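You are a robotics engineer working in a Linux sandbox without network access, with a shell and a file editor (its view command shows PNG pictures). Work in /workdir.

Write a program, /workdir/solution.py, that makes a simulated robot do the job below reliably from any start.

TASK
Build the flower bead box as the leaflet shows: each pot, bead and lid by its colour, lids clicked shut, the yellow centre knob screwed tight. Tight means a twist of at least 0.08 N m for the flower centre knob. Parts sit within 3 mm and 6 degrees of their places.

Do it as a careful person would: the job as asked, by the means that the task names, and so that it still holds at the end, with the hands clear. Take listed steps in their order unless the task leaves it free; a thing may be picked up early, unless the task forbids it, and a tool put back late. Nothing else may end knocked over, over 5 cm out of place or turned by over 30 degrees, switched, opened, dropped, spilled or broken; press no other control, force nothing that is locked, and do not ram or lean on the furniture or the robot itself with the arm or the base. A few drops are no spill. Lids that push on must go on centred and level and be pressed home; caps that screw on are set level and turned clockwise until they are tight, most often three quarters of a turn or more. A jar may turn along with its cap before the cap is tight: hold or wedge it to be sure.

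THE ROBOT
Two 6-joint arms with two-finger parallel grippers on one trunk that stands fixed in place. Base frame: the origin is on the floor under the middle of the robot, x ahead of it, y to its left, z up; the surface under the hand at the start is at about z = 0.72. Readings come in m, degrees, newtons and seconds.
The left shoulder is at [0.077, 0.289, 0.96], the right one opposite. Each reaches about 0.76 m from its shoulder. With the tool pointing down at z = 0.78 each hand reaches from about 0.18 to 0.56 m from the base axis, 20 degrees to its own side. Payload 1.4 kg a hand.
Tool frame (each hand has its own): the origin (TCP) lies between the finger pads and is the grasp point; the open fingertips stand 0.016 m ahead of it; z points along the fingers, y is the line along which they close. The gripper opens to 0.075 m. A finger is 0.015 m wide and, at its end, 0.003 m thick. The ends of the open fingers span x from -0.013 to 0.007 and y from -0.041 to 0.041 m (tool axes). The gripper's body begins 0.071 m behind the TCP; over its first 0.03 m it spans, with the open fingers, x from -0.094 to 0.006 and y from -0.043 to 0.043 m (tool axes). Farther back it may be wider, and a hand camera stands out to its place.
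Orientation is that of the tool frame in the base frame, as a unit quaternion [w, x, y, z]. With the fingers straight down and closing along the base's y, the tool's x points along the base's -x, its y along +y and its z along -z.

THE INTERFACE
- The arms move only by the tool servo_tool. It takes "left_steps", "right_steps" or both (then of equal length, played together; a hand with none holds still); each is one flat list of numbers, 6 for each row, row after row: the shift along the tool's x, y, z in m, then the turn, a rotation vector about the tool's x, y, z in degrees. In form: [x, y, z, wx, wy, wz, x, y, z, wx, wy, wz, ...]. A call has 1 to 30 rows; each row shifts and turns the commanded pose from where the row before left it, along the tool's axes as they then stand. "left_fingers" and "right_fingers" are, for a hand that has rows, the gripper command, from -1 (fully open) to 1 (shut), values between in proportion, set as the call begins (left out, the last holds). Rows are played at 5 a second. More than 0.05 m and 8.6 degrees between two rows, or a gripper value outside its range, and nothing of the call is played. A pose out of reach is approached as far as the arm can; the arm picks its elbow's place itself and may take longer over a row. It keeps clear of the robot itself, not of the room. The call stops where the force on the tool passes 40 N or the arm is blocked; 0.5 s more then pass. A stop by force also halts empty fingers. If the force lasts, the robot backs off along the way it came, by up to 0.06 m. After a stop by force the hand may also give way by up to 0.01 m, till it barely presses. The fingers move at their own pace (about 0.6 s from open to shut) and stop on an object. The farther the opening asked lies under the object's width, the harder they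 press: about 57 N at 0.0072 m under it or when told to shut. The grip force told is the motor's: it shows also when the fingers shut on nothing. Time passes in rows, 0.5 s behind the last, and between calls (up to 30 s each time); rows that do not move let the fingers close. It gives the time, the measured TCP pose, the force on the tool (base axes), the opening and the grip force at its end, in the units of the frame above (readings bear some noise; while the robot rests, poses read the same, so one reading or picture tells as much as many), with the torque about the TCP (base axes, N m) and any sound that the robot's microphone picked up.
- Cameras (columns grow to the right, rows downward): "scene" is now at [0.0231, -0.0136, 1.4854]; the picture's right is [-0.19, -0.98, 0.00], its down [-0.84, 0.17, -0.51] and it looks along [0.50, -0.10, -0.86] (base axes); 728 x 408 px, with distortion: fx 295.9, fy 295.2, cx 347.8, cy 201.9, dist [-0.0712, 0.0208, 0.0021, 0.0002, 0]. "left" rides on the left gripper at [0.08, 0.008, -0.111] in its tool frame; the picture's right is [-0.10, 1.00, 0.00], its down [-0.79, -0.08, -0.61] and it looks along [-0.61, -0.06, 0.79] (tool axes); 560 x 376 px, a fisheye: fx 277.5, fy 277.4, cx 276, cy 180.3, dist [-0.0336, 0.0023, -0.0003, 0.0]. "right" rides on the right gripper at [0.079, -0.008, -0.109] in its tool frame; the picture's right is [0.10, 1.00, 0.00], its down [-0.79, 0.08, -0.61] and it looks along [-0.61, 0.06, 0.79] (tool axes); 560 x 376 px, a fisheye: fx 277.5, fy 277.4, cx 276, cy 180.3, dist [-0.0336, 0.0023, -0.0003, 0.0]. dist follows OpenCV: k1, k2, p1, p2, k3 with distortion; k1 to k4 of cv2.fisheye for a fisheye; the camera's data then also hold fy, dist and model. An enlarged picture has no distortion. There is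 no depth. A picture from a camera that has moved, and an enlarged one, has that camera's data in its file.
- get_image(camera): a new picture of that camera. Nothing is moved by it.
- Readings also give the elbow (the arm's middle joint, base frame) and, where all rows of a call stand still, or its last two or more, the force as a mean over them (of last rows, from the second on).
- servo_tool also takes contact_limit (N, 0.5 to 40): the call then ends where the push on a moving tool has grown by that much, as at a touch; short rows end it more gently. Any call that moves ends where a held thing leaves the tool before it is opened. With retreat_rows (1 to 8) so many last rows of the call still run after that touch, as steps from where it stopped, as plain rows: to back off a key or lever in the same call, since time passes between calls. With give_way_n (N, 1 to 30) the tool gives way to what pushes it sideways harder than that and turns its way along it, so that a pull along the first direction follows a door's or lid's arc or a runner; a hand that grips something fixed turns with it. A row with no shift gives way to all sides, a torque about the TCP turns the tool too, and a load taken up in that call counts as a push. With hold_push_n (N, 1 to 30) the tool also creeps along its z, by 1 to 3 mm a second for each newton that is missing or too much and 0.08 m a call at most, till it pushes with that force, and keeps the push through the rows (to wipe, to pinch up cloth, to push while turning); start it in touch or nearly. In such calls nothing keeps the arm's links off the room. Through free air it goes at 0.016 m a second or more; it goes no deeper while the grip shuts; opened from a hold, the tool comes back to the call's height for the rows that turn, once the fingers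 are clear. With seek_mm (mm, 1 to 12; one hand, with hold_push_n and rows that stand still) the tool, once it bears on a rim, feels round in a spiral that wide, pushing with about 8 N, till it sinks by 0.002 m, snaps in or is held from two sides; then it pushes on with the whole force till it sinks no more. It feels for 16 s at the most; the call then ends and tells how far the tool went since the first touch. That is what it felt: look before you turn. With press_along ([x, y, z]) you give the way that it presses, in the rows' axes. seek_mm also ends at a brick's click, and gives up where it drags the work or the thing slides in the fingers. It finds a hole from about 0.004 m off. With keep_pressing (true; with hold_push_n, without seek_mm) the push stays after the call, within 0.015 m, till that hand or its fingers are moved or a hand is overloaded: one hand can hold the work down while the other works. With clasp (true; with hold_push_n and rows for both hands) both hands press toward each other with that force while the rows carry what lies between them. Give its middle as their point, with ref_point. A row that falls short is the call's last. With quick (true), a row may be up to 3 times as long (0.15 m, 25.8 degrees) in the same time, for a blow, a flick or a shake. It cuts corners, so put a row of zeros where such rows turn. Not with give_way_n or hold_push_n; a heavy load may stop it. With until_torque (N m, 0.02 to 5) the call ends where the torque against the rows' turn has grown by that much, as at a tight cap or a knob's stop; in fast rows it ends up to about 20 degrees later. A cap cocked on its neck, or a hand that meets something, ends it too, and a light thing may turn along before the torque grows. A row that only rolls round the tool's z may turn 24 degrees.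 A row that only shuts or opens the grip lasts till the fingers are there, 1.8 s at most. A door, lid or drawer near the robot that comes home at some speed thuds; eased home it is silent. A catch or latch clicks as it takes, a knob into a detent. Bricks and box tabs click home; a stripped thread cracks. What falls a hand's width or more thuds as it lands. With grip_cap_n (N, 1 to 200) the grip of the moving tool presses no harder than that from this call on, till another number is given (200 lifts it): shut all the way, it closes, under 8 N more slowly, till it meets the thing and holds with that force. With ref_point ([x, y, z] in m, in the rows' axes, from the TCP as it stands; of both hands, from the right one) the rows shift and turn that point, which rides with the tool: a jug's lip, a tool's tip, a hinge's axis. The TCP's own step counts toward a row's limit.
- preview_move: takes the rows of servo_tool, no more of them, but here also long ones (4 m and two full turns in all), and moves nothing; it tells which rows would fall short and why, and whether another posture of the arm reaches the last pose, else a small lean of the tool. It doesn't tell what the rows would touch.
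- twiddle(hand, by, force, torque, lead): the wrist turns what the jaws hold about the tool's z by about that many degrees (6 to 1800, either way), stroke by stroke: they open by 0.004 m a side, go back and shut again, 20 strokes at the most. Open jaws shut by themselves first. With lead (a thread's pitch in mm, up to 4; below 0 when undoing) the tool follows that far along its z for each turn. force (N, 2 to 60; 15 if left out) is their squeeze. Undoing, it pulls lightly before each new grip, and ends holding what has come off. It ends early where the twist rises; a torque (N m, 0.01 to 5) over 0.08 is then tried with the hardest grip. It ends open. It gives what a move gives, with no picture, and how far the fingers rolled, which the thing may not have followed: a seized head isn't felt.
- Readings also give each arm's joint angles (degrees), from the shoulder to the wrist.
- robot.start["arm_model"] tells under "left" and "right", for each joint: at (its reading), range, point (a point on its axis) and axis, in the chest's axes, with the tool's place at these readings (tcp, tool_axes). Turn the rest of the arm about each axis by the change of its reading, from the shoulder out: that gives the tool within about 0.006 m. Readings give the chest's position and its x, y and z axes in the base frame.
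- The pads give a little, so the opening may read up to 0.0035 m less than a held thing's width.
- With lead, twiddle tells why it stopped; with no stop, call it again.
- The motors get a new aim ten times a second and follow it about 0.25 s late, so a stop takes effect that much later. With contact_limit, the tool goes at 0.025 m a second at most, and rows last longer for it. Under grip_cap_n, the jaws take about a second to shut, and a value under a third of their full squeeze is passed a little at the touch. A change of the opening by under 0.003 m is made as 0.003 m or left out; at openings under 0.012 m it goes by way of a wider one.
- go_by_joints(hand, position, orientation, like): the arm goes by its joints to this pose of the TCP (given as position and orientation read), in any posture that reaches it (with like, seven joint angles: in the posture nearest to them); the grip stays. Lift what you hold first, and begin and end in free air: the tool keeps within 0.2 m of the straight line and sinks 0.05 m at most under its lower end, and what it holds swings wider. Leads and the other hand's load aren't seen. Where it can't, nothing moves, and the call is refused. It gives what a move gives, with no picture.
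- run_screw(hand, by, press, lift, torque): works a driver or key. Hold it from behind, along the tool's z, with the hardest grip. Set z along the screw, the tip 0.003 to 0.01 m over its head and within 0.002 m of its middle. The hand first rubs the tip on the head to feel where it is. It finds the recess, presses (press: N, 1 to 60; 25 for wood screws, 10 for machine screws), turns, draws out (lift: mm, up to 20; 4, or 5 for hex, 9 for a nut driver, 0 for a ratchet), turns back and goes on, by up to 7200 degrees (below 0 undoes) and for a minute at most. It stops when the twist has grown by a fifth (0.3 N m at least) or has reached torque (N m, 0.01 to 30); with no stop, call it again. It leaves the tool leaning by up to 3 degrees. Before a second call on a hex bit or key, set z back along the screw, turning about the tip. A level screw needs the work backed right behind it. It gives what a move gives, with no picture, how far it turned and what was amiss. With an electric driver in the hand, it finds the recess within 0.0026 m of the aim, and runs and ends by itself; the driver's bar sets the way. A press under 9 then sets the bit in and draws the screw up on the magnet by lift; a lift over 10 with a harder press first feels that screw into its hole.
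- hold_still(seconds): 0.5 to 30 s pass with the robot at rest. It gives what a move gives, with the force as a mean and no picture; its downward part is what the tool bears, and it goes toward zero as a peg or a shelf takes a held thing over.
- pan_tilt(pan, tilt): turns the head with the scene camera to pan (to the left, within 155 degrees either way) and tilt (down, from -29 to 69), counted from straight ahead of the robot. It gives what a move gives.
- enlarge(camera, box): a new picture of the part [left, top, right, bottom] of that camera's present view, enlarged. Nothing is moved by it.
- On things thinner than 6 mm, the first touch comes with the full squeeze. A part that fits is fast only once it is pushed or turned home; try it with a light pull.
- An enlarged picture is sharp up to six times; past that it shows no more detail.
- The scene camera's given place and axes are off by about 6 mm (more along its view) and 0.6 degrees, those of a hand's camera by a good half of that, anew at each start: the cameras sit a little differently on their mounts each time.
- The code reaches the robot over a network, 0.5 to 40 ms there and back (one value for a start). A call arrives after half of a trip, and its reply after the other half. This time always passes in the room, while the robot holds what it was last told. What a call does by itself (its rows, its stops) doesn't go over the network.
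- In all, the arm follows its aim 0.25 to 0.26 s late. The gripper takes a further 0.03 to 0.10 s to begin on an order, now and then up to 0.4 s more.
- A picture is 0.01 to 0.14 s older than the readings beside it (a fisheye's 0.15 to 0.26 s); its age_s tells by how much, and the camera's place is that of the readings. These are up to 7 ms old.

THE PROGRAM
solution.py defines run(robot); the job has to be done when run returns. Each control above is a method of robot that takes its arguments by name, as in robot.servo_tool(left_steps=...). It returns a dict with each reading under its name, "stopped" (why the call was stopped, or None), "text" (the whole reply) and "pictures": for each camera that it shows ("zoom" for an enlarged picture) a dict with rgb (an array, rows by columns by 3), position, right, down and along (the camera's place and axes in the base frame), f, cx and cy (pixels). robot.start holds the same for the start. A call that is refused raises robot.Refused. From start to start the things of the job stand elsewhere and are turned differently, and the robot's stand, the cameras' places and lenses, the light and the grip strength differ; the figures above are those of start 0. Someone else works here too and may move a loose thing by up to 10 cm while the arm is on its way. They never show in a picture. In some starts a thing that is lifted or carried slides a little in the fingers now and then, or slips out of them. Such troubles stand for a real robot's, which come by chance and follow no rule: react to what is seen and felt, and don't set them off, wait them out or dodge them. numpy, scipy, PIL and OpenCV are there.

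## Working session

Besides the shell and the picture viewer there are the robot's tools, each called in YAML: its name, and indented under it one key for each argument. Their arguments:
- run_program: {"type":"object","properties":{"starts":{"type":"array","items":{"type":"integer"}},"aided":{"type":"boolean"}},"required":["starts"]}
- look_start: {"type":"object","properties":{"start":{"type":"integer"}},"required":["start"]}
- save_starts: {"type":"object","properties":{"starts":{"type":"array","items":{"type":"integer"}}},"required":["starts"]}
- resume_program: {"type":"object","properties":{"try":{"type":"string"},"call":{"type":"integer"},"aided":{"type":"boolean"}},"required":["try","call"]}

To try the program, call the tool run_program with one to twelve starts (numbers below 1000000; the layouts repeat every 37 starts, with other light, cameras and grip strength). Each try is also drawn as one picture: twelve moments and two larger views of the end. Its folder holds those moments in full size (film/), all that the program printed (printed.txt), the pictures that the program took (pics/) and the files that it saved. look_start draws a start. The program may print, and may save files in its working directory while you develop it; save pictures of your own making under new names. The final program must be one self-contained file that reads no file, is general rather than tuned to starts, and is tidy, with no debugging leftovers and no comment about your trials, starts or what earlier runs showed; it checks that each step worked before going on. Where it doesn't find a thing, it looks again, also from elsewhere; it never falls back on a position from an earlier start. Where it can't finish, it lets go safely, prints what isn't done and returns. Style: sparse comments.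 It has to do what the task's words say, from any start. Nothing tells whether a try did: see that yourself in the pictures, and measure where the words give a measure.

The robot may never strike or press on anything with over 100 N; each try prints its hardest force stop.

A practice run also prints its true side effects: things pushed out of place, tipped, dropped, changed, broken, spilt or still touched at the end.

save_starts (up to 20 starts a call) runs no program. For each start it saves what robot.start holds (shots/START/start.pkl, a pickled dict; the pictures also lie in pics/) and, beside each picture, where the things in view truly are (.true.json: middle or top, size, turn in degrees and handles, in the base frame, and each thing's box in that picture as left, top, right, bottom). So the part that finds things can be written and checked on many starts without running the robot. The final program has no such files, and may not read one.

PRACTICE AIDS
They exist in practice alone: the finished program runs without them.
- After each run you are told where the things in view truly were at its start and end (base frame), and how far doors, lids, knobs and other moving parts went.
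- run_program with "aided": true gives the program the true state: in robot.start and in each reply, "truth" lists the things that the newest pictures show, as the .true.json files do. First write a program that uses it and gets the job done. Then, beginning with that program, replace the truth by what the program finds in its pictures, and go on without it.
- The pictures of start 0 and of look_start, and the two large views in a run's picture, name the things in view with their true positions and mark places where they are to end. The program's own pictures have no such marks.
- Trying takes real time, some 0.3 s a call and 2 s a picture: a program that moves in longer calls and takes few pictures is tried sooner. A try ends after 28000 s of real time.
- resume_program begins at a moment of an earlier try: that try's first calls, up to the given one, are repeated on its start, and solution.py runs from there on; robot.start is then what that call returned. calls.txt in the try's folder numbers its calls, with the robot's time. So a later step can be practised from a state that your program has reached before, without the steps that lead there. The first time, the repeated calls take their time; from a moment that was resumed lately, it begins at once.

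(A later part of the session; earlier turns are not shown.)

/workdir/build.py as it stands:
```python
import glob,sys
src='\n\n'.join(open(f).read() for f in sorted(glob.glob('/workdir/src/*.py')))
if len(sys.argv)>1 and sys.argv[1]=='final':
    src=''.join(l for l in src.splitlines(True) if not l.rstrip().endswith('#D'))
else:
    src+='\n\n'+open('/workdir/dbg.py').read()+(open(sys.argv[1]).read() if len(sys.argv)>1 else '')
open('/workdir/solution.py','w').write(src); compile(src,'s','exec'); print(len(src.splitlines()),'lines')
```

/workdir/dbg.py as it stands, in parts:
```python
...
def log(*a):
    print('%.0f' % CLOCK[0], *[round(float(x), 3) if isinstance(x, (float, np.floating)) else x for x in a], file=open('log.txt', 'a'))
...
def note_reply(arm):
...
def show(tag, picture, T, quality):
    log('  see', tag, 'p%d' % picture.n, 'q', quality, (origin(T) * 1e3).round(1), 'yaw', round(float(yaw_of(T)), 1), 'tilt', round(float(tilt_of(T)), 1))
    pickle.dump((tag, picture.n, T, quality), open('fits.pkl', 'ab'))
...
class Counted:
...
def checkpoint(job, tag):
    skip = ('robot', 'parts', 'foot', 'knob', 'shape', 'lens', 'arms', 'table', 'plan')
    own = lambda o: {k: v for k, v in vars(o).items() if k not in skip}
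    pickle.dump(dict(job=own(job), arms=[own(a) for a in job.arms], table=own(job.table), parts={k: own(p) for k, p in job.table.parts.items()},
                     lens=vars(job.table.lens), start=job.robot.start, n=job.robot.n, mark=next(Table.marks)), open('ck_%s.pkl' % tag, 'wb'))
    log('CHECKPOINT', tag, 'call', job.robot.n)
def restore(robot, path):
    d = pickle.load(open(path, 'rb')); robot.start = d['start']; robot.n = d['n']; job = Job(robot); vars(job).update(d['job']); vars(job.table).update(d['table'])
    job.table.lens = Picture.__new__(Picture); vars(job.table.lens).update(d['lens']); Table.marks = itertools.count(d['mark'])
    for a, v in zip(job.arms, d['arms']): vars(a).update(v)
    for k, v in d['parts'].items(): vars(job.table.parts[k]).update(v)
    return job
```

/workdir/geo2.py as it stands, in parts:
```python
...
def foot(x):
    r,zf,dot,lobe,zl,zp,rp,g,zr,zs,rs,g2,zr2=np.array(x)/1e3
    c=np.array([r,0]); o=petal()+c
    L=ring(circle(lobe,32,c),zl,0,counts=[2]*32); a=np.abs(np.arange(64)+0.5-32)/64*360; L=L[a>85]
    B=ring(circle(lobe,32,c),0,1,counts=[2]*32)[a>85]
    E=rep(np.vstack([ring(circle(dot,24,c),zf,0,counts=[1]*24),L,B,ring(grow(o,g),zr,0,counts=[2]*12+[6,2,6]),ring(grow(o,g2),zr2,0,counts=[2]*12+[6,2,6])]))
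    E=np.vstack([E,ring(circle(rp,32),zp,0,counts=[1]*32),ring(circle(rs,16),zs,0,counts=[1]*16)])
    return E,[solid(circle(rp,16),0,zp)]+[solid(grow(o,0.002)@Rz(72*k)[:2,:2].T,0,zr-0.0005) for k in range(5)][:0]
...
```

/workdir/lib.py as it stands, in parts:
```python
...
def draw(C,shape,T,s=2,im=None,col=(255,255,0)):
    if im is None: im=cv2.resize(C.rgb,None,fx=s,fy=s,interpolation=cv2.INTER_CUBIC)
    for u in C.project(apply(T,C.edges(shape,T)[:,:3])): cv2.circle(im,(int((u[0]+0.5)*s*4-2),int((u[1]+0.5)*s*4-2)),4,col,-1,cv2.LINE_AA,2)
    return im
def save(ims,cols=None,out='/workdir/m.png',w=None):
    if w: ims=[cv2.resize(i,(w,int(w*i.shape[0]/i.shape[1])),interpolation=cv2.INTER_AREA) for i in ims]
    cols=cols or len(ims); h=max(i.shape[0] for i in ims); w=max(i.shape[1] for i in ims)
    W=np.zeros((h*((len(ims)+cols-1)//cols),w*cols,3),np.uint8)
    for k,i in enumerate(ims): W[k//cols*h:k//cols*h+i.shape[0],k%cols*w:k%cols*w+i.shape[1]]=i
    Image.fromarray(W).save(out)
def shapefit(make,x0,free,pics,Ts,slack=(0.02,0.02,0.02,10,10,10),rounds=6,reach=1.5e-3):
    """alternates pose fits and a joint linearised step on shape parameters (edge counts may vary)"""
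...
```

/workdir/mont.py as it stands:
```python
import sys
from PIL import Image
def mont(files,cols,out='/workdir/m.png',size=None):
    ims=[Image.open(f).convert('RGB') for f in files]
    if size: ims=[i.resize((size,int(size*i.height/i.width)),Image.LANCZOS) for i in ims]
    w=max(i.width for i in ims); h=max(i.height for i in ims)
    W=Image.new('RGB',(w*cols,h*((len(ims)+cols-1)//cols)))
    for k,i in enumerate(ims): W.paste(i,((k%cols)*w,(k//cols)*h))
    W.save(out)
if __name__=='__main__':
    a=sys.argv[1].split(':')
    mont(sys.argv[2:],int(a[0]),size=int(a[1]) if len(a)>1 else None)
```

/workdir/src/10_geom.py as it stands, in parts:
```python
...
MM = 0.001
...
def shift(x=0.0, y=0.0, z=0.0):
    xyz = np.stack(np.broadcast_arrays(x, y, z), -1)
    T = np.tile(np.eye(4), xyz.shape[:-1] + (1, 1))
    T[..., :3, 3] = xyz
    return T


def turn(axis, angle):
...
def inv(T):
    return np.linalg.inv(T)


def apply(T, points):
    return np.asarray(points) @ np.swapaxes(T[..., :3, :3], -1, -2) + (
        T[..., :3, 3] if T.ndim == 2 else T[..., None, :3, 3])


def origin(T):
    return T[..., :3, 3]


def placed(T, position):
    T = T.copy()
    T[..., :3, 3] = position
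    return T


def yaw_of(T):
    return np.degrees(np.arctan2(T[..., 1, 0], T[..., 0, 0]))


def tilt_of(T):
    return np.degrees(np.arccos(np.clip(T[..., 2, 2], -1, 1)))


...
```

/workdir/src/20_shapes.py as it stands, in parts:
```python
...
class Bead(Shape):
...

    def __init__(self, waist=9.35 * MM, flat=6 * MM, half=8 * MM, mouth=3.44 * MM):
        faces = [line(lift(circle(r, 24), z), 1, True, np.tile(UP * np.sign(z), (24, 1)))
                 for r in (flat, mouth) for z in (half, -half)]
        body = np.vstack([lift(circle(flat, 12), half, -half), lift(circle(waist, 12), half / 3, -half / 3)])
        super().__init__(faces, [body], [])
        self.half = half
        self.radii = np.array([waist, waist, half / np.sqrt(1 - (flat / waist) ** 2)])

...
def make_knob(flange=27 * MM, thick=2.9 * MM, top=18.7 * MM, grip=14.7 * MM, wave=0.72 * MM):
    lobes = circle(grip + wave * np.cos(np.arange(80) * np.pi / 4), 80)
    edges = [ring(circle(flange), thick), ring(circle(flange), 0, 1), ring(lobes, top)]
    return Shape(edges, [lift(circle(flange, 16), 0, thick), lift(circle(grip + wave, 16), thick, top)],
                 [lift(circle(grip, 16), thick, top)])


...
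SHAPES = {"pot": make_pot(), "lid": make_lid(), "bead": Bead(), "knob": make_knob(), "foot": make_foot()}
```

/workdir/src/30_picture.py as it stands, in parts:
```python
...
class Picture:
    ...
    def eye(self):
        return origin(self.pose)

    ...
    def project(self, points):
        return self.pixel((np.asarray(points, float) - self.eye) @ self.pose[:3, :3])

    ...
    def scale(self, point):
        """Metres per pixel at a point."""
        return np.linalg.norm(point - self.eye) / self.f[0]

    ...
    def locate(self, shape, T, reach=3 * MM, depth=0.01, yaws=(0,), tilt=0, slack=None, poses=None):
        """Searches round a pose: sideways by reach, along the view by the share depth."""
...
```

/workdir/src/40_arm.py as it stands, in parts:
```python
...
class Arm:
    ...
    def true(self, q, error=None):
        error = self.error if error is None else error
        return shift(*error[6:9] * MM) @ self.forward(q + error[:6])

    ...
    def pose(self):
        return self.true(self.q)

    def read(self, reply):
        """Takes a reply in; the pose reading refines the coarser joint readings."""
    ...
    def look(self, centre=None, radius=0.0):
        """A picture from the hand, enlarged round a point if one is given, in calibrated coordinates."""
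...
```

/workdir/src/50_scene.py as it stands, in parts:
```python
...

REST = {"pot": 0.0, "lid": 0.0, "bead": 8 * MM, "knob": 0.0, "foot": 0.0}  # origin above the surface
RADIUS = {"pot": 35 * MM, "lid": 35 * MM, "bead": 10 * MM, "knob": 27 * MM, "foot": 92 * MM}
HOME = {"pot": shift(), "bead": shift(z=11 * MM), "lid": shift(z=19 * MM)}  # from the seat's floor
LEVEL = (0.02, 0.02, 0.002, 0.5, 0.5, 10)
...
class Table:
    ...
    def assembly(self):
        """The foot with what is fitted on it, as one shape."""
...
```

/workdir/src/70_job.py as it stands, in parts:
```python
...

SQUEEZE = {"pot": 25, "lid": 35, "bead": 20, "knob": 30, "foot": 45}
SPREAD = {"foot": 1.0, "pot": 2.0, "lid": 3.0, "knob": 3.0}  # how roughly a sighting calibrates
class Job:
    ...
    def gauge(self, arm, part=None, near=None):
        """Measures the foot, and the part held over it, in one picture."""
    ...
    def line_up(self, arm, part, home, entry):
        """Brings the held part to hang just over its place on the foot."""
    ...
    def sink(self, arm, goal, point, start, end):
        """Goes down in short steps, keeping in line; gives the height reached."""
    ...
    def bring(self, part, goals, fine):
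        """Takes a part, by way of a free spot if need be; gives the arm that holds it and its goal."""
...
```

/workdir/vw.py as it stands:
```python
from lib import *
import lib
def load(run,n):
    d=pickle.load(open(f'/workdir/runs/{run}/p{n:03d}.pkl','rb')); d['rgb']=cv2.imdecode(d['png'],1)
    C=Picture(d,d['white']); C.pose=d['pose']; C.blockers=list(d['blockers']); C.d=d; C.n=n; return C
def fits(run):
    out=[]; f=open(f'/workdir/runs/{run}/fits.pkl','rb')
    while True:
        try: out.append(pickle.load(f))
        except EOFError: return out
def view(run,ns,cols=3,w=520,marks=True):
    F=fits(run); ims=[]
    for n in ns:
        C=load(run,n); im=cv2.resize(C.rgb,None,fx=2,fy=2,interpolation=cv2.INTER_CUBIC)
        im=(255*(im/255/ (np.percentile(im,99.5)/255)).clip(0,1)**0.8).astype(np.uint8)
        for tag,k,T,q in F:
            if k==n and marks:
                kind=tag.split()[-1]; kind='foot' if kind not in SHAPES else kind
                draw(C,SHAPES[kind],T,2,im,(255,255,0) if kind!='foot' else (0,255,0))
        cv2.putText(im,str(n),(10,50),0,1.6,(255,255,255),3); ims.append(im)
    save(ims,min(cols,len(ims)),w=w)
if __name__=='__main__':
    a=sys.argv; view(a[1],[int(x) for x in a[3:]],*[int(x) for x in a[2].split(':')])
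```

```bash
cd /workdir; awk '$1>=520 && $1<=546' runs/016_start1/log.txt | grep -v -E "nudge|drift" | cut -c1-130; python3 vw.py 016_start1 3:500:1 5 6 7 9 11 14
```

```text
520     settle [-3.1 -0.8 -0.7 -0.8  0.1  0.1]
521     settle [ 0.3 -0.5  0.5 -0.8 -0.7  0.1]
522     settle [-0.1  0.6  0.5 -0.5 -0.6 -0. ]
523     settle [ 0.5 -0.6  0.3 -0.8 -0.7 -0. ]
524     settle [ 0.1  0.2  0.4 -0.4 -0.5  0. ]
524   see held orange bead p5 q 0.854 [435.7 -67.9 770.2] yaw -72.3 tilt 0.4
524   in hand moved [-0.2055  0.1547  0.5995] [0.1 0.1 0. ] gap 17.4
524   see foot p5 q 0.868 [417.6 -11.1 725.3] yaw -0.2 tilt 0.3
524   miss [-0.0368  0.7105 -0.0567] [-0.6 -0.5  0.1]
524     settle [-0.   0.7 -0.1 -0.6 -0.5  0.1]
526     settle [-0.2  0.4  0.1 -0.1 -0.2  0.3]
527     settle [-0.4  0.1 -0.  -0.3 -0.2  0.2]
527   see held orange bead p6 q 0.854 [436.  -67.  770.1] yaw -72.4 tilt 0.2
527   in hand moved [-0.2986  0.0979 -0.0098] [ 0.1  0.1 -0. ] gap 17.3
527   see foot p6 q 0.868 [417.6 -11.1 725.4] yaw -0.2 tilt 0.3
527   miss [-0.3807 -0.301  -0.0482] [-0.4 -0.1  0.2]
527     settle [-0.4 -0.3 -2.5 -0.4 -0.1  0.2]
528     settle [-1.2 -0.2 -2.2 -0.4  0.  -0.1]
529     settle [-0.8 -1.2 -2.4 -0.6 -0.1  0.1]
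530     settle [-1.2 -0.6 -2.3 -0.6 -0.   0.1]
530     settle [-1.2 -0.6 -4.8 -0.6 -0.   0.1]
532     settle [-1.1 -0.8 -4.8 -0.7 -0.1 -0.2]
533     settle [-1.3 -0.6 -4.7 -0.6 -0.  -0.2]
534     settle [-1.  -1.  -4.6 -0.6 -0.1 -0.2]
534     settle [-1.  -1.  -7.1 -0.6 -0.1 -0.2]
536     settle [-1.3 -1.2 -6.8 -0.6 -0.1 -0.2]
537     settle [-1.5 -1.4 -6.8 -0.5 -0.3 -0.2]
538     settle [-1.5 -1.7 -6.7 -0.5 -0.3 -0.2]
538     settle [-1.5 -1.7 -9.2 -0.5 -0.3 -0.2]
539     settle [-1.2 -2.1 -9.  -0.5 -0.3 -0.1]
540     settle [-1.5 -2.1 -8.9 -0.5 -0.3 -0.1]
542     settle [-1.7 -2.  -8.8 -0.5 -0.3 -0.1]
542   sunk [ 1.7155  2.0144 21.2669]
546   see foot p7 q 0.857 [417.6 -10.9 725.5] yaw -0.2 tilt 0.2
546   see fitted orange bead p7 q 0.312 [439.3 -64.4 757. ] yaw -72.2 tilt 1.6
546 FITTED orange bead [-1.43  4.41  9.6 ] [1.5 0.1 0. ]
546 CHECKPOINT bead call 381
546 route orange lid 1.571 right grip 202.5 0.0 [ 0.4356 -0.0672  0.7554] -72.175 True
```

View /workdir/m.png

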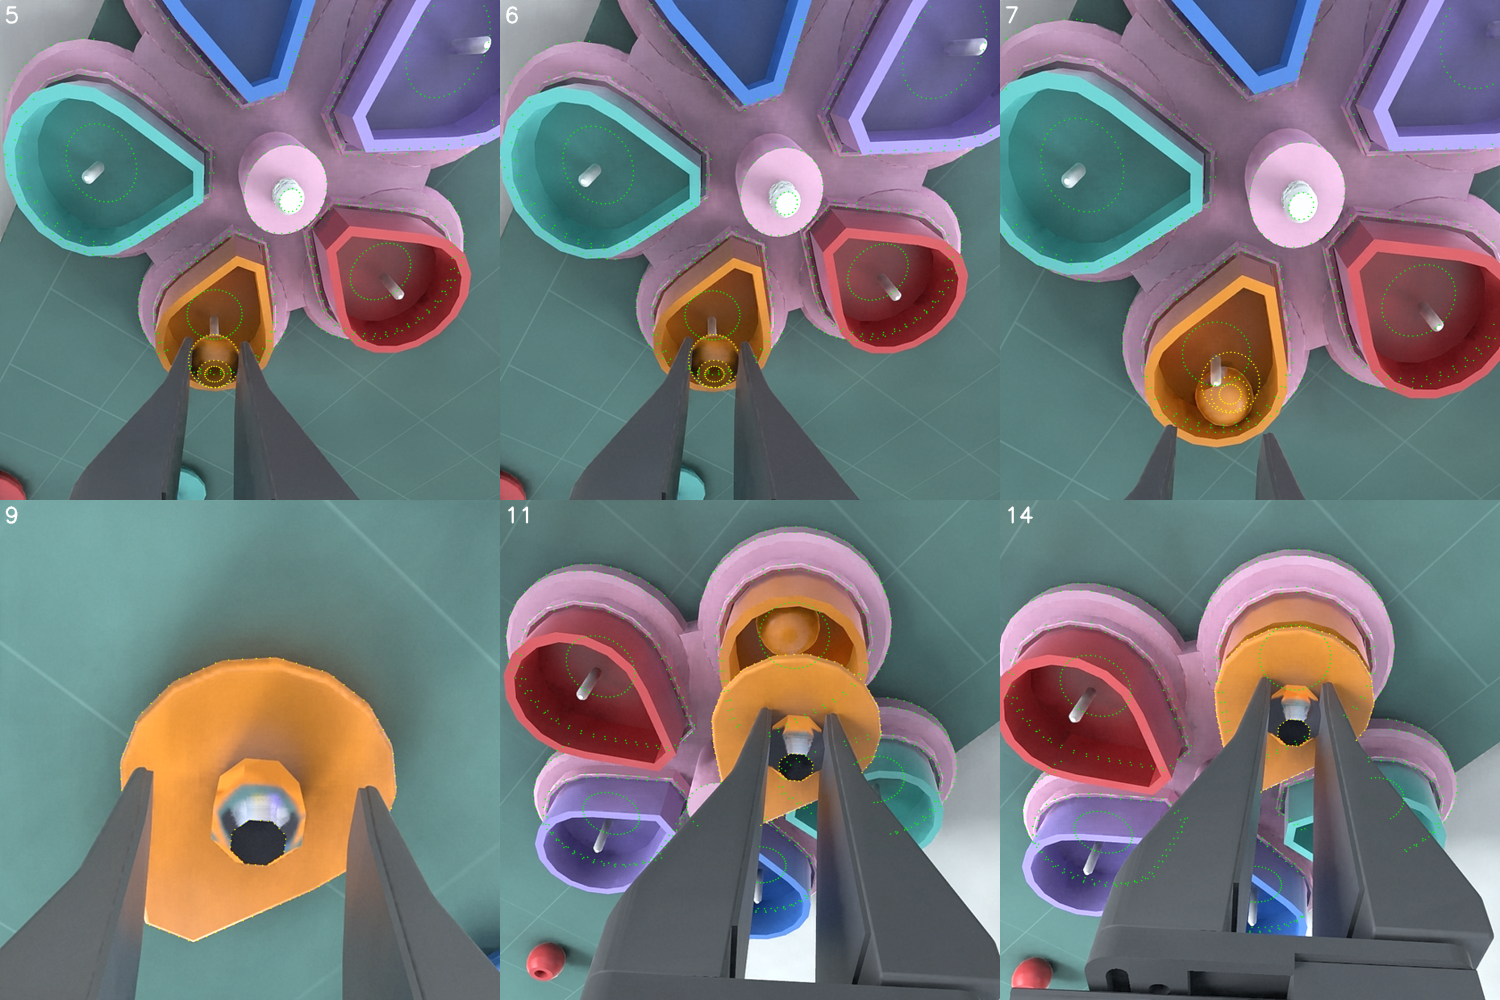

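```bash
cd /workdir; grep -E "see .*bead|see .*lid" runs/016_start1/log.txt | head -12| cut -c1-110; cat > t9.py <<'EOF'
from vw import *
ims=[]
for run,n in (('014_start1',75),('016_start1',2),('016_start1',3)):
    F=fits(run); C=load(run,n); T=[f[2] for f in F if f[1]==n and 'bead' in f[0]][0]; s=3
    im=cv2.resize(C.rgb,None,fx=s,fy=s,interpolation=cv2.INTER_CUBIC); im=(255*(im/np.percentile(im,99.5)).clip(0,1)**0.7).astype(np.uint8)
    draw(C,SHAPES['bead'],T,s,im,(0,0,255)); print(C.rgb.shape,C.scale(origin(T)))
    u=((C.project(origin(T))+0.5)*s).astype(int); r=int(0.0125/C.scale(origin(T))*s); ims.append(cv2.resize(im[u[1]-r:u[1]+r,u[0]-r:u[0]+r],(560,560),interpolation=cv2.INTER_AREA))
save(ims)
EOF
python3 t9.py
```

```text
495   see orange bead p1 q 0.979 [ 386.1 -198.3  739. ] yaw 0.0 tilt 0.6
499   see orange bead p2 q 0.979 [ 385.2 -197.9  737.7] yaw -0.0 tilt 0.4
509   see held orange bead p3 q 0.943 [ 383.4 -198.8  755.8] yaw 0.1 tilt 0.3
516   see held orange bead p4 q 0.874 [437.5 -77.3 793.7] yaw -73.5 tilt 1.4
524   see held orange bead p5 q 0.854 [435.7 -67.9 770.2] yaw -72.3 tilt 0.4
527   see held orange bead p6 q 0.854 [436.  -67.  770.1] yaw -72.4 tilt 0.2
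546   see fitted orange bead p7 q 0.312 [439.3 -64.4 757. ] yaw -72.2 tilt 1.6
552   see orange lid p8 q 1.0 [ 464.2 -354.9  726.2] yaw -165.4 tilt 0.3
559   see orange lid p9 q 1.0 [ 468.  -354.2  726.1] yaw -164.8 tilt 0.4
564   see held orange lid p10 q 0.976 [ 464.5 -353.3  742.8] yaw -164.6 tilt 0.5
573   see held orange lid p11 q 0.988 [433.6 -67.2 783.4] yaw -72.7 tilt 0.7
580   see held orange lid p12 q 0.988 [437.1 -69.3 764.4] yaw -71.3 tilt 1.7
(560, 560, 3) 9.186751058161062e-05
(560, 560, 3) 9.198236862397226e-05
(560, 560, 3) 8.93163165361144e-05
```

View /workdir/m.png

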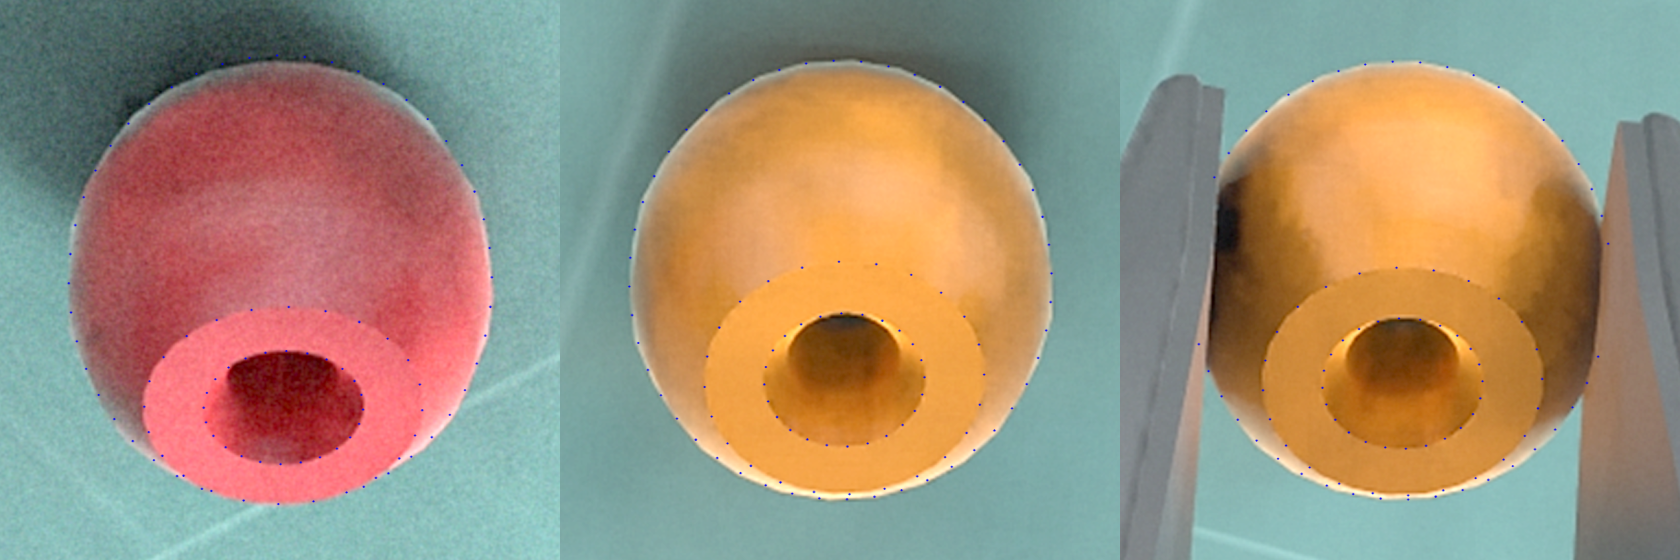

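```bash
cd /workdir; python3 - <<'EOF'
import json,glob,collections
d=json.load(open(glob.glob('shots/1/pics/*scene.true.json')[0])); print(str(d)[:500])
c=collections.Counter()
for f in glob.glob('shots/*/pics/*.true.json'):
    d=json.load(open(f)); L=d if isinstance(d,list) else [v for v in d.values() if isinstance(v,list)][0]
    for t in L: c[t['name'],str([v for k,v in t.items() if 'size' in k])]+=1
for k,v in sorted(c.items()): print(k,v)
EOF
```

```text
{'time_s': 0.0, 'things': [{'name': 'flower box foot', 'centre': [0.476, -0.03, 0.751], 'size': [0.178, 0.173, 0.05], 'yaw': -90.0, 'tilt': 0, 'foot_top_z': [0.726, 0.776], 'box': [342, 155, 404, 210]}, {'name': 'round bead', 'centre': [0.411, 0.165, 0.734], 'size': [0.019, 0.019, 0.016], 'yaw': -31.0, 'tilt': 0, 'foot_top_z': [0.726, 0.742], 'box': [298, 193, 305, 200]}, {'name': 'petal pot', 'centre': [0.4, 0.253, 0.738], 'size': [0.046, 0.058, 0.024], 'yaw': -120.0, 'tilt': 0, 'foot_top_z': [
('flower box foot', '[[0.178, 0.173, 0.05]]') 60
('petal lid', '[[0.046, 0.058, 0.024]]') 300
('petal pot', '[[0.046, 0.058, 0.024]]') 300
('round bead', '[[0.019, 0.019, 0.016]]') 300
```

```bash
cd /workdir; cat > t9.py <<'EOF'
from lib import *
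f=open('runs/016_start1/tau.pkl','rb'); R=[]
while True:
    try: R.append(pickle.load(f))
    except EOFError: break
for r in R[-6:]: print(r[0],round(r[1]),r[2].round(2),r[3].round(2),r[5].round(0))
D=np.array([r[2] for r in R]); Q=np.array([r[3] for r in R])
for j in range(6):
    p=np.polyfit(np.radians(D[:,j]),Q[:,j],1); print(j,p.round(2),np.corrcoef(D[:,j],Q[:,j])[0,1].round(2),D[:,j].std().round(2),np.std(Q[:,j]-np.polyval(p,np.radians(D[:,j]))).round(3))
EOF
python3 t9.py; awk '$1>=584' runs/016_start1/log.txt | grep -E "see|in hand" | cut -c1-130; python3 mont.py 2:640 runs/016_start1/film/*1[12]*.png 2>/dev/null; ls runs/016_start1/film
```

```text
right 590 [ 0.   -0.02  0.02  0.03 -0.02  0.14] [ 0.38 -0.01 -0.12 -0.12 -0.14 -0.07] [ 37.  49.  80.  52.  91. -93.]
right 592 [ 0.03  1.91  0.81 -0.01 -1.9   0.  ] [-0.52 -1.91 -1.16 -0.11  0.42 -0.03] [ 37.  50.  80.  52.  90. -93.]
right 593 [-0.    4.06  1.7  -0.07 -4.63  0.03] [-0.43 -4.37 -1.32  0.94  0.76  0.17] [ 37.  50.  80.  52.  90. -94.]
right 594 [-0.02  6.14  2.58 -0.03 -6.98 -0.01] [-0.31 -6.98 -2.12  1.43  0.98  0.26] [ 37.  50.  80.  52.  90. -93.]
right 595 [-0.13  8.12  3.46 -0.18 -9.32 -0.21] [ -0.49 -10.55  -4.6    0.89   1.39   0.14] [ 37.  50.  80.  52.  90. -93.]
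right 596 [  0.01   9.44   4.57  -0.93 -11.57  -0.16] [ -0.23 -13.17  -7.37  -0.34   1.72  -0.11] [ 37.  51.  80.  53.  90. -93.]
0 [-21.92  -0.04] -0.32 0.24 0.264
1 [-73.18   0.06] -0.97 1.69 0.541
2 [-75.43  -0.06] -0.84 0.79 0.683
3 [-23.33   0.07] -0.23 0.3 0.511
4 [-8.39  0.01] -0.94 2.03 0.107
5 [-6.55 -0.03] -0.37 0.3 0.085
584   see held orange lid p13 q 1.0 [437.9 -70.2 764.1] yaw -71.5 tilt 0.4
584   in hand moved [ 0.1207 -0.2578 -0.146 ] [ 0.  0. -0.] gap 14.0
584   see foot p13 q 0.767 [419.2 -14.3 726.8] yaw 0.5 tilt 0.1
590   see held orange lid p14 q 1.0 [438.3 -69.8 759.6] yaw -71.3 tilt 0.4
590   in hand moved [-0.305   0.083  -0.0706] [0.1 0.1 0. ] gap 14.0
590   see foot p14 q 0.783 [419.2 -14.1 726.8] yaw 0.6 tilt 0.3
00_482s.png
01_482s.png
02_509s.png
03_509s.png
04_509s.png
05_537s.png
06_537s.png
07_570s.png
08_570s.png
09_570s.png
10_597s.png
11_597s.png
```

```bash
cd /workdir; python3 - <<'EOF'
p='src/20_shapes.py'; s=open(p).read()
s=s.replace("waist=9.35 * MM, flat=6 * MM, half=8 * MM, mouth=3.44 * MM","waist=9.63 * MM, flat=6.18 * MM, half=8.24 * MM, mouth=3.54 * MM")
open(p,'w').write(s)
p='src/50_scene.py'; s=open(p).read()
s=s.replace('"bead": 8 * MM, "knob"','"bead": 8.2 * MM, "knob"').replace('shift(z=11 * MM), "lid": shift(z=19 * MM)','shift(z=11.2 * MM), "lid": shift(z=18.2 * MM)')
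open(p,'w').write(s)
p='src/70_job.py'; s=open(p).read()
s=s.replace('"lid": 35,','"lid": 200,')
open(p,'w').write(s)
EOF
cat > drv2.py <<'EOF'
def run(robot):
    robot=Counted(robot); job=restore(robot,'/workdir/runs/014_start1/ck_potorange.pkl'); self=job
    try:
        part=job.table.knob; home=shift(z=40*MM)
        arm,target=self.bring(part,lambda:self.foot.pose@home@turn('z',np.arange(0,360,18)),True); home=inv(self.foot.pose)@target
        goal,point=self.line_up(arm,part,home,10*MM); log('q',arm.q.round(1))
        self.sink(arm,goal,point,12.5*MM,3*MM); log('force',TAU[-1][4]); self.gauge(arm,part); log('rel',origin(inv(self.foot.pose)@arm.pose@arm.held)*1e3)
        checkpoint(job,'knobon')
        for k in range(3):
            r=robot.twiddle(hand=arm.hand,by=180,lead=1.5); arm.read(r); arm.aim=None; note_reply(arm); log('q',arm.q.round(1),(apply(arm.pose,point)-apply(goal,point))*1e3,arm.gap)
            pic=arm.look(origin(self.foot.pose)+[0,0,0.03],0.08); T,q=pic.locate(self.table.assembly(),self.foot.pose,0.012,0.02,range(-30,31,3)); show('foot',pic,T,q); self.foot.pose=T
            K,q=pic.locate(part.shape,T@shift(z=0.043),0.004,0.04,range(0,36,6)); show('knob',pic,K,q); log('knob',origin(inv(T)@K)*1e3,'foot',origin(T),yaw_of(T))
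    except Exception: print(traceback.format_exc()[-700:])
EOF
python3 build.py drv2.py
```

```text
1353 lines
```

resume_program:
  try: "014_start1"
  call: 336

```text
start 1: the program ran to its end; ended at 600 s after 97 calls; force stops 0; side effects: flower heart is still touched; picture: runs/017_start1/film.png
truly, at the start (base frame, m): flower box foot middle [0.476, -0.03, 0.751], turned -90.0 degrees; round bead middle [0.411, 0.165, 0.734], turned -31.0 degrees; petal pot middle [0.4, 0.253, 0.738], turned -120.0 degrees; petal pot middle [0.485, 0.296, 0.738], turned -50.0 degrees; round bead middle [0.395, -0.195, 0.734], turned -90.0 degrees; round bead middle [0.299, -0.174, 0.728], turned 2.0 degrees; petal pot middle [0.489, 0.212, 0.738], turned -105.0 degrees; petal pot middle [0.489, 0.123, 0.738], turned -70.0 degrees; round bead middle [0.296, 0.132, 0.728], turned -16.0 degrees; petal pot middle [0.411, 0.386, 0.738], turned -122.0 degrees; round bead middle [0.233, 0.157, 0.728], turned 60.0 degrees; petal lid middle [0.399, -0.257, 0.738], turned -75.0 degrees; petal lid middle [0.475, -0.349, 0.738], turned 104.0 degrees; petal lid middle [0.489, -0.184, 0.738], turned -100.0 degrees; petal lid middle [0.49, -0.273, 0.738], turned -65.0 degrees; petal lid middle [0.377, -0.358, 0.738], turned -91.0 degrees
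truly, at the end (base frame, m): flower box foot middle [0.43, -0.013, 0.751], turned -90.0 degrees; round bead middle [0.411, 0.165, 0.734], turned -31.0 degrees; petal pot middle [0.44, -0.063, 0.749], turned -162.0 degrees; petal pot middle [0.441, 0.038, 0.749], turned -18.0 degrees; round bead middle [0.395, -0.195, 0.734], turned -90.0 degrees; round bead middle [0.299, -0.174, 0.728], turned 2.0 degrees; petal pot middle [0.478, -0.013, 0.749], turned -90.0 degrees; petal pot middle [0.382, 0.018, 0.749], turned 54.0 degrees; round bead middle [0.296, 0.132, 0.728], turned -16.0 degrees; petal pot middle [0.381, -0.044, 0.749], turned 126.0 degrees; round bead middle [0.233, 0.157, 0.728], turned 60.0 degrees; petal lid middle [0.399, -0.257, 0.738], turned -75.0 degrees; petal lid middle [0.475, -0.349, 0.738], turned 104.0 degrees; petal lid middle [0.489, -0.184, 0.738], turned -100.0 degrees; petal lid middle [0.49, -0.273, 0.738], turned -65.0 degrees; petal lid middle [0.377, -0.358, 0.738], turned -91.0 degrees
Traceback (most recent call last):
  File "solution.py", line 1346, in run
    goal,point=self.line_up(arm,part,home,10*MM); log('q',arm.q.round(1))
               ~~~~~~~~~~~~^^^^^^^^^^^^^^^^^^^^^
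  File "solution.py", line 1205, in line_up
    raise Trouble("the %s does not line up" % part)
<run_path>.Trouble: the yellow knob does not line up
```

```bash
cd /workdir; grep -v -E "settle|nudge|drift|learn" runs/017*/log.txt | cut -c1-250
```

```text
0 route yellow knob 0.027 right grip 306.0 0.0 [ 0.4184 -0.0172  0.7672] -1.376 True
494   see yellow knob p1 q 0.797 [ 378.4 -429.5  730.9] yaw 40.2 tilt 0.7
498   see yellow knob p2 q 0.748 [ 385.4 -430.4  729.4] yaw 40.1 tilt 1.2
505   see held yellow knob p3 q 0.761 [ 383.  -429.6  747.6] yaw 36.8 tilt 1.5
505   in hand moved [ 0.1365 -0.0347 -0.0536] [ 0.6  0.3 -3.3] gap 31.0
513   see held yellow knob p4 q 0.797 [419.3 -18.1 802.3] yaw 0.9 tilt 0.8
513   in hand moved [0.1506 0.1631 0.2581] [ 0.3 -0.4  2.4] gap 31.0
513   see foot p4 q 0.859 [418.2 -11.8 726. ] yaw 0.9 tilt 0.6
529   see held yellow knob p5 q 0.761 [416.3  -9.8 778.4] yaw -1.5 tilt 1.3
529   in hand moved [-0.2935  0.822   0.5595] [ 0.3  0.8 -2.3] gap 31.0
529   see foot p5 q 0.916 [418.5 -12.3 726.1] yaw 0.7 tilt 0.4
529   miss [ 2.2344 -2.8301  0.161 ] [ 0.7 -1.2  2.1]
543   see held yellow knob p6 q 0.776 [419.6 -11.8 780.4] yaw 7.7 tilt 0.9
543   in hand moved [-0.0422 -0.2553  0.0215] [-0.2 -0.1  7.1] gap 31.0
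543   see foot p6 q 0.934 [418.5 -13.9 725.8] yaw 1.4 tilt 0.3
543   miss [-0.9913 -2.3734 -2.1025] [-0.5 -0.4 -6.3]
558   see held yellow knob p7 q 0.762 [420.  -12.5 780.5] yaw 1.6 tilt 1.1
558   in hand moved [-0.1011  0.1624  0.1863] [ 0.2 -0.   0.2] gap 31.0
558   see foot p7 q 0.929 [417.7 -12.7 725.9] yaw 1.5 tilt 0.4
558   miss [-2.0637 -0.4386 -2.1144] [-0.6 -0.2 -0.1]
572   see held yellow knob p8 q 0.76 [419.3 -11.7 780.3] yaw 1.4 tilt 0.7
572   in hand moved [ 0.1572  0.0116 -0.3812] [-0.1  0.2 -0.1] gap 31.0
572   see foot p8 q 0.925 [418.3 -13.3 725.7] yaw 1.5 tilt 0.3
572   miss [-0.9517 -1.8053 -2.0987] [ 0.2 -0.5  0.1]
586   see held yellow knob p9 q 0.783 [419.7 -12.6 780.3] yaw 0.7 tilt 0.6
586   in hand moved [-0.1154  0.5732 -0.0215] [ 0.4 -0.2 -0.8] gap 31.0
586   see foot p9 q 0.936 [418.5 -13.2 725.6] yaw 1.4 tilt 0.4
586   miss [-1.0396 -0.8689 -2.2082] [-0.1 -0.2  0.8]
600   see held yellow knob p10 q 0.831 [419.9 -13.3 780.5] yaw 0.7 tilt 0.6
600   in hand moved [ 0.0469 -0.5456  0.0464] [ 0.  -0.  -0.7] gap 31.0
600   see foot p10 q 0.933 [418.2 -13.1 725.8] yaw 1.4 tilt 0.4
600   miss [-1.604  -0.1571 -2.2638] [-0.2  0.3  0.7]
```

```bash
cd /workdir; python3 vw.py 017_start1 3:560:1 1 2 6
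```

```text
(no output)
```

View /workdir/m.png

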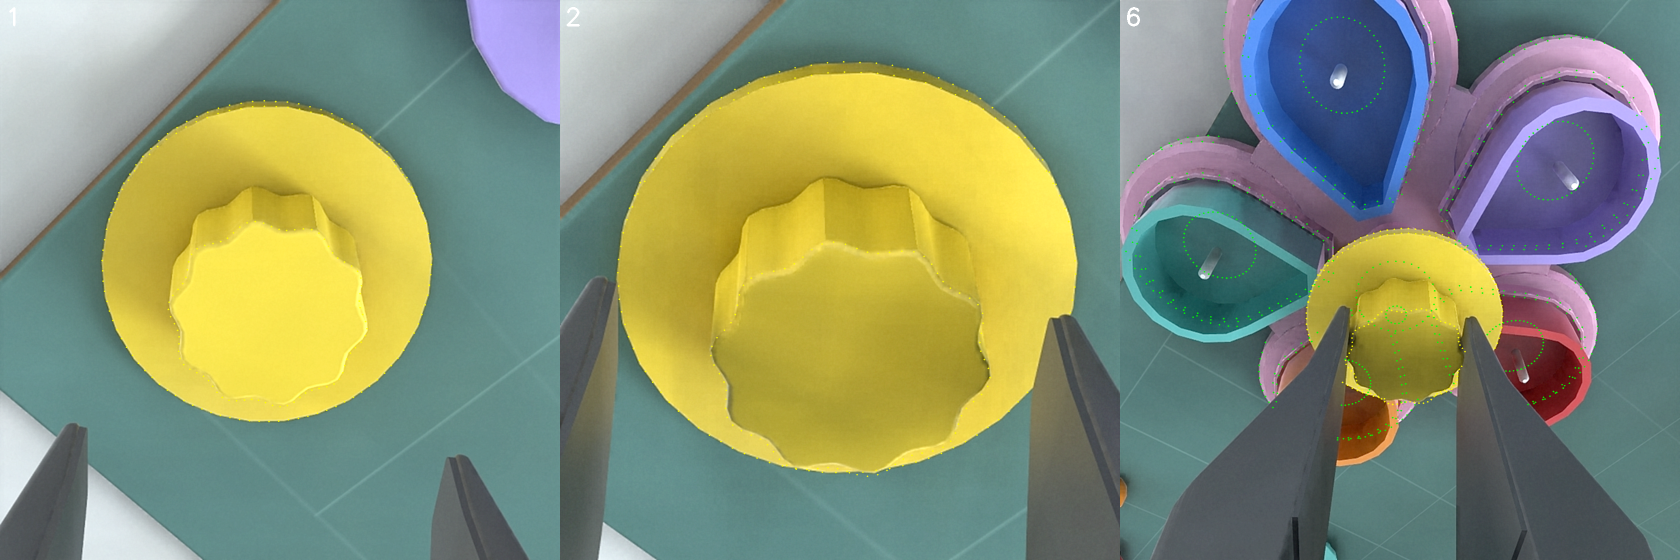

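```bash
cd /workdir; cat > t9.py <<'EOF'
from vw import *
run='017_start1'; F=fits(run); pics=[]; Ts=[]
for n in (1,2):
    C=load(run,n); T=[f[2] for f in F if f[1]==n and 'knob' in f[0]][0]
    T=placed(T,C.eye+(origin(T)-C.eye)*(C.eye[2]-0.7262)/(C.eye[2]-T[2,3])); pics.append(C); Ts.append(T)
mk=lambda x: make_knob(*(x*MM))
for x0 in ([27.9,3,19.3,15.2,0.75],[28,3,20,15.2,0.8]):
    x,T2=shapefit(mk,x0,[0,1,2,3,4],pics,Ts,slack=(0.02,0.02,0.00002,10,10,10),rounds=10)
    print([(origin(T)*1e3).round(1) for T in T2],[tilt_of(T).round(2) for T in T2])
ims=[draw(C,mk(x),T,2,cv2.resize((255*(C.rgb/np.percentile(C.rgb,99.5)).clip(0,1)**0.8).astype(np.uint8),None,fx=2,fy=2),(255,0,0)) for C,T in zip(pics,T2)]
save(ims,w=700)
EOF
python3 t9.py
```

```text
x [27.72  2.95 19.68 15.05  0.8 ] sd [0.06 0.21 0.25 0.08 0.08] q [0.75 0.78] rms [0.33 0.34]
[array([ 379.9, -430.8,  726.2]), array([ 386.9, -431.6,  726.2])] [np.float64(0.99), np.float64(1.04)]
x [27.75  2.89 20.43 15.04  0.8 ] sd [0.06 0.2  0.3  0.09 0.1 ] q [0.71 0.72] rms [0.31 0.37]
[array([ 380. , -430.8,  726.2]), array([ 386.9, -431.6,  726.2])] [np.float64(1.17), np.float64(1.07)]
```

View /workdir/m.png

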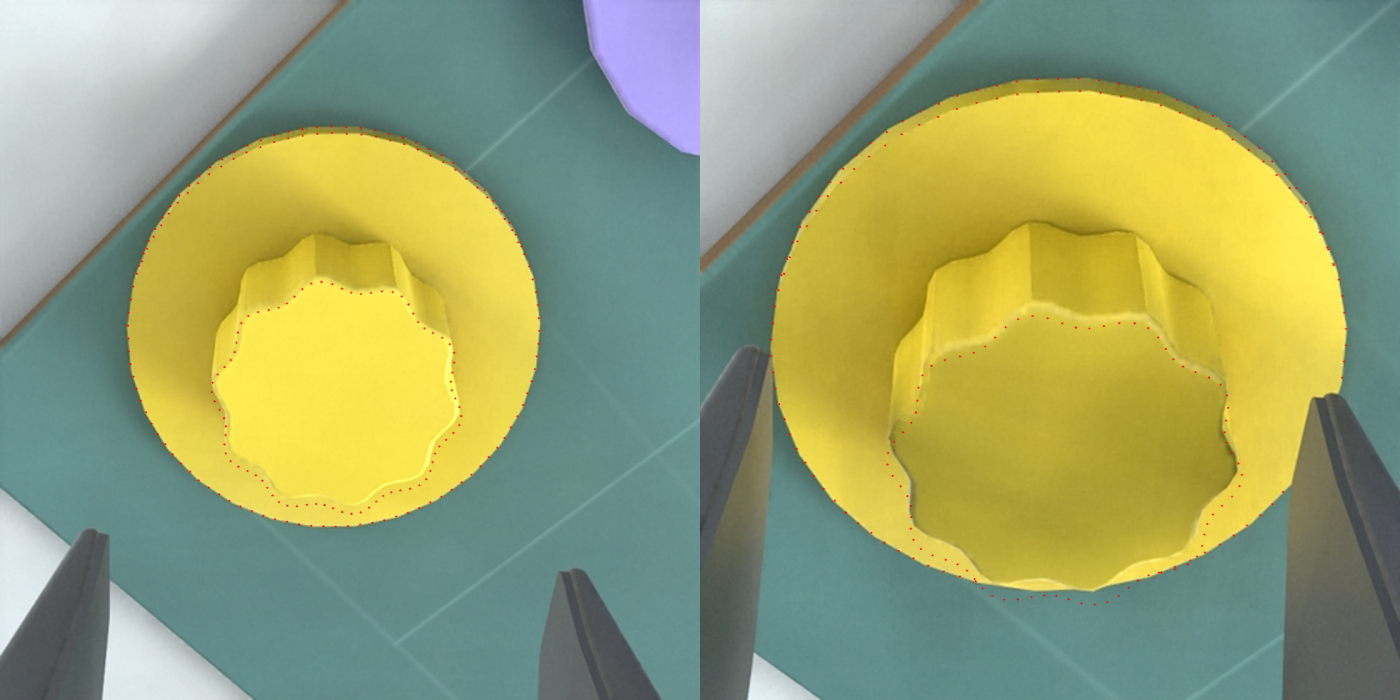

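```bash
cd /workdir; sed -i 's/for x0 in .*/for x0 in ([27.8,3,18.2,15.1,0.8],[27.8,3,18.8,15.1,0.8]):/' t9.py; python3 t9.py
```

```text
x [27.79  2.81 18.06 15.02  0.79] sd [0.06 0.21 0.21 0.05 0.05] q [0.86 0.94] rms [0.3  0.34]
[array([ 380. , -430.8,  726.2]), array([ 386.9, -431.6,  726.2])] [np.float64(1.11), np.float64(1.06)]
x [27.76  2.89 18.41 15.01  0.79] sd [0.06 0.2  0.22 0.05 0.06] q [0.88 0.83] rms [0.29 0.35]
[array([ 380. , -430.8,  726.2]), array([ 386.9, -431.6,  726.2])] [np.float64(0.9), np.float64(0.97)]
```

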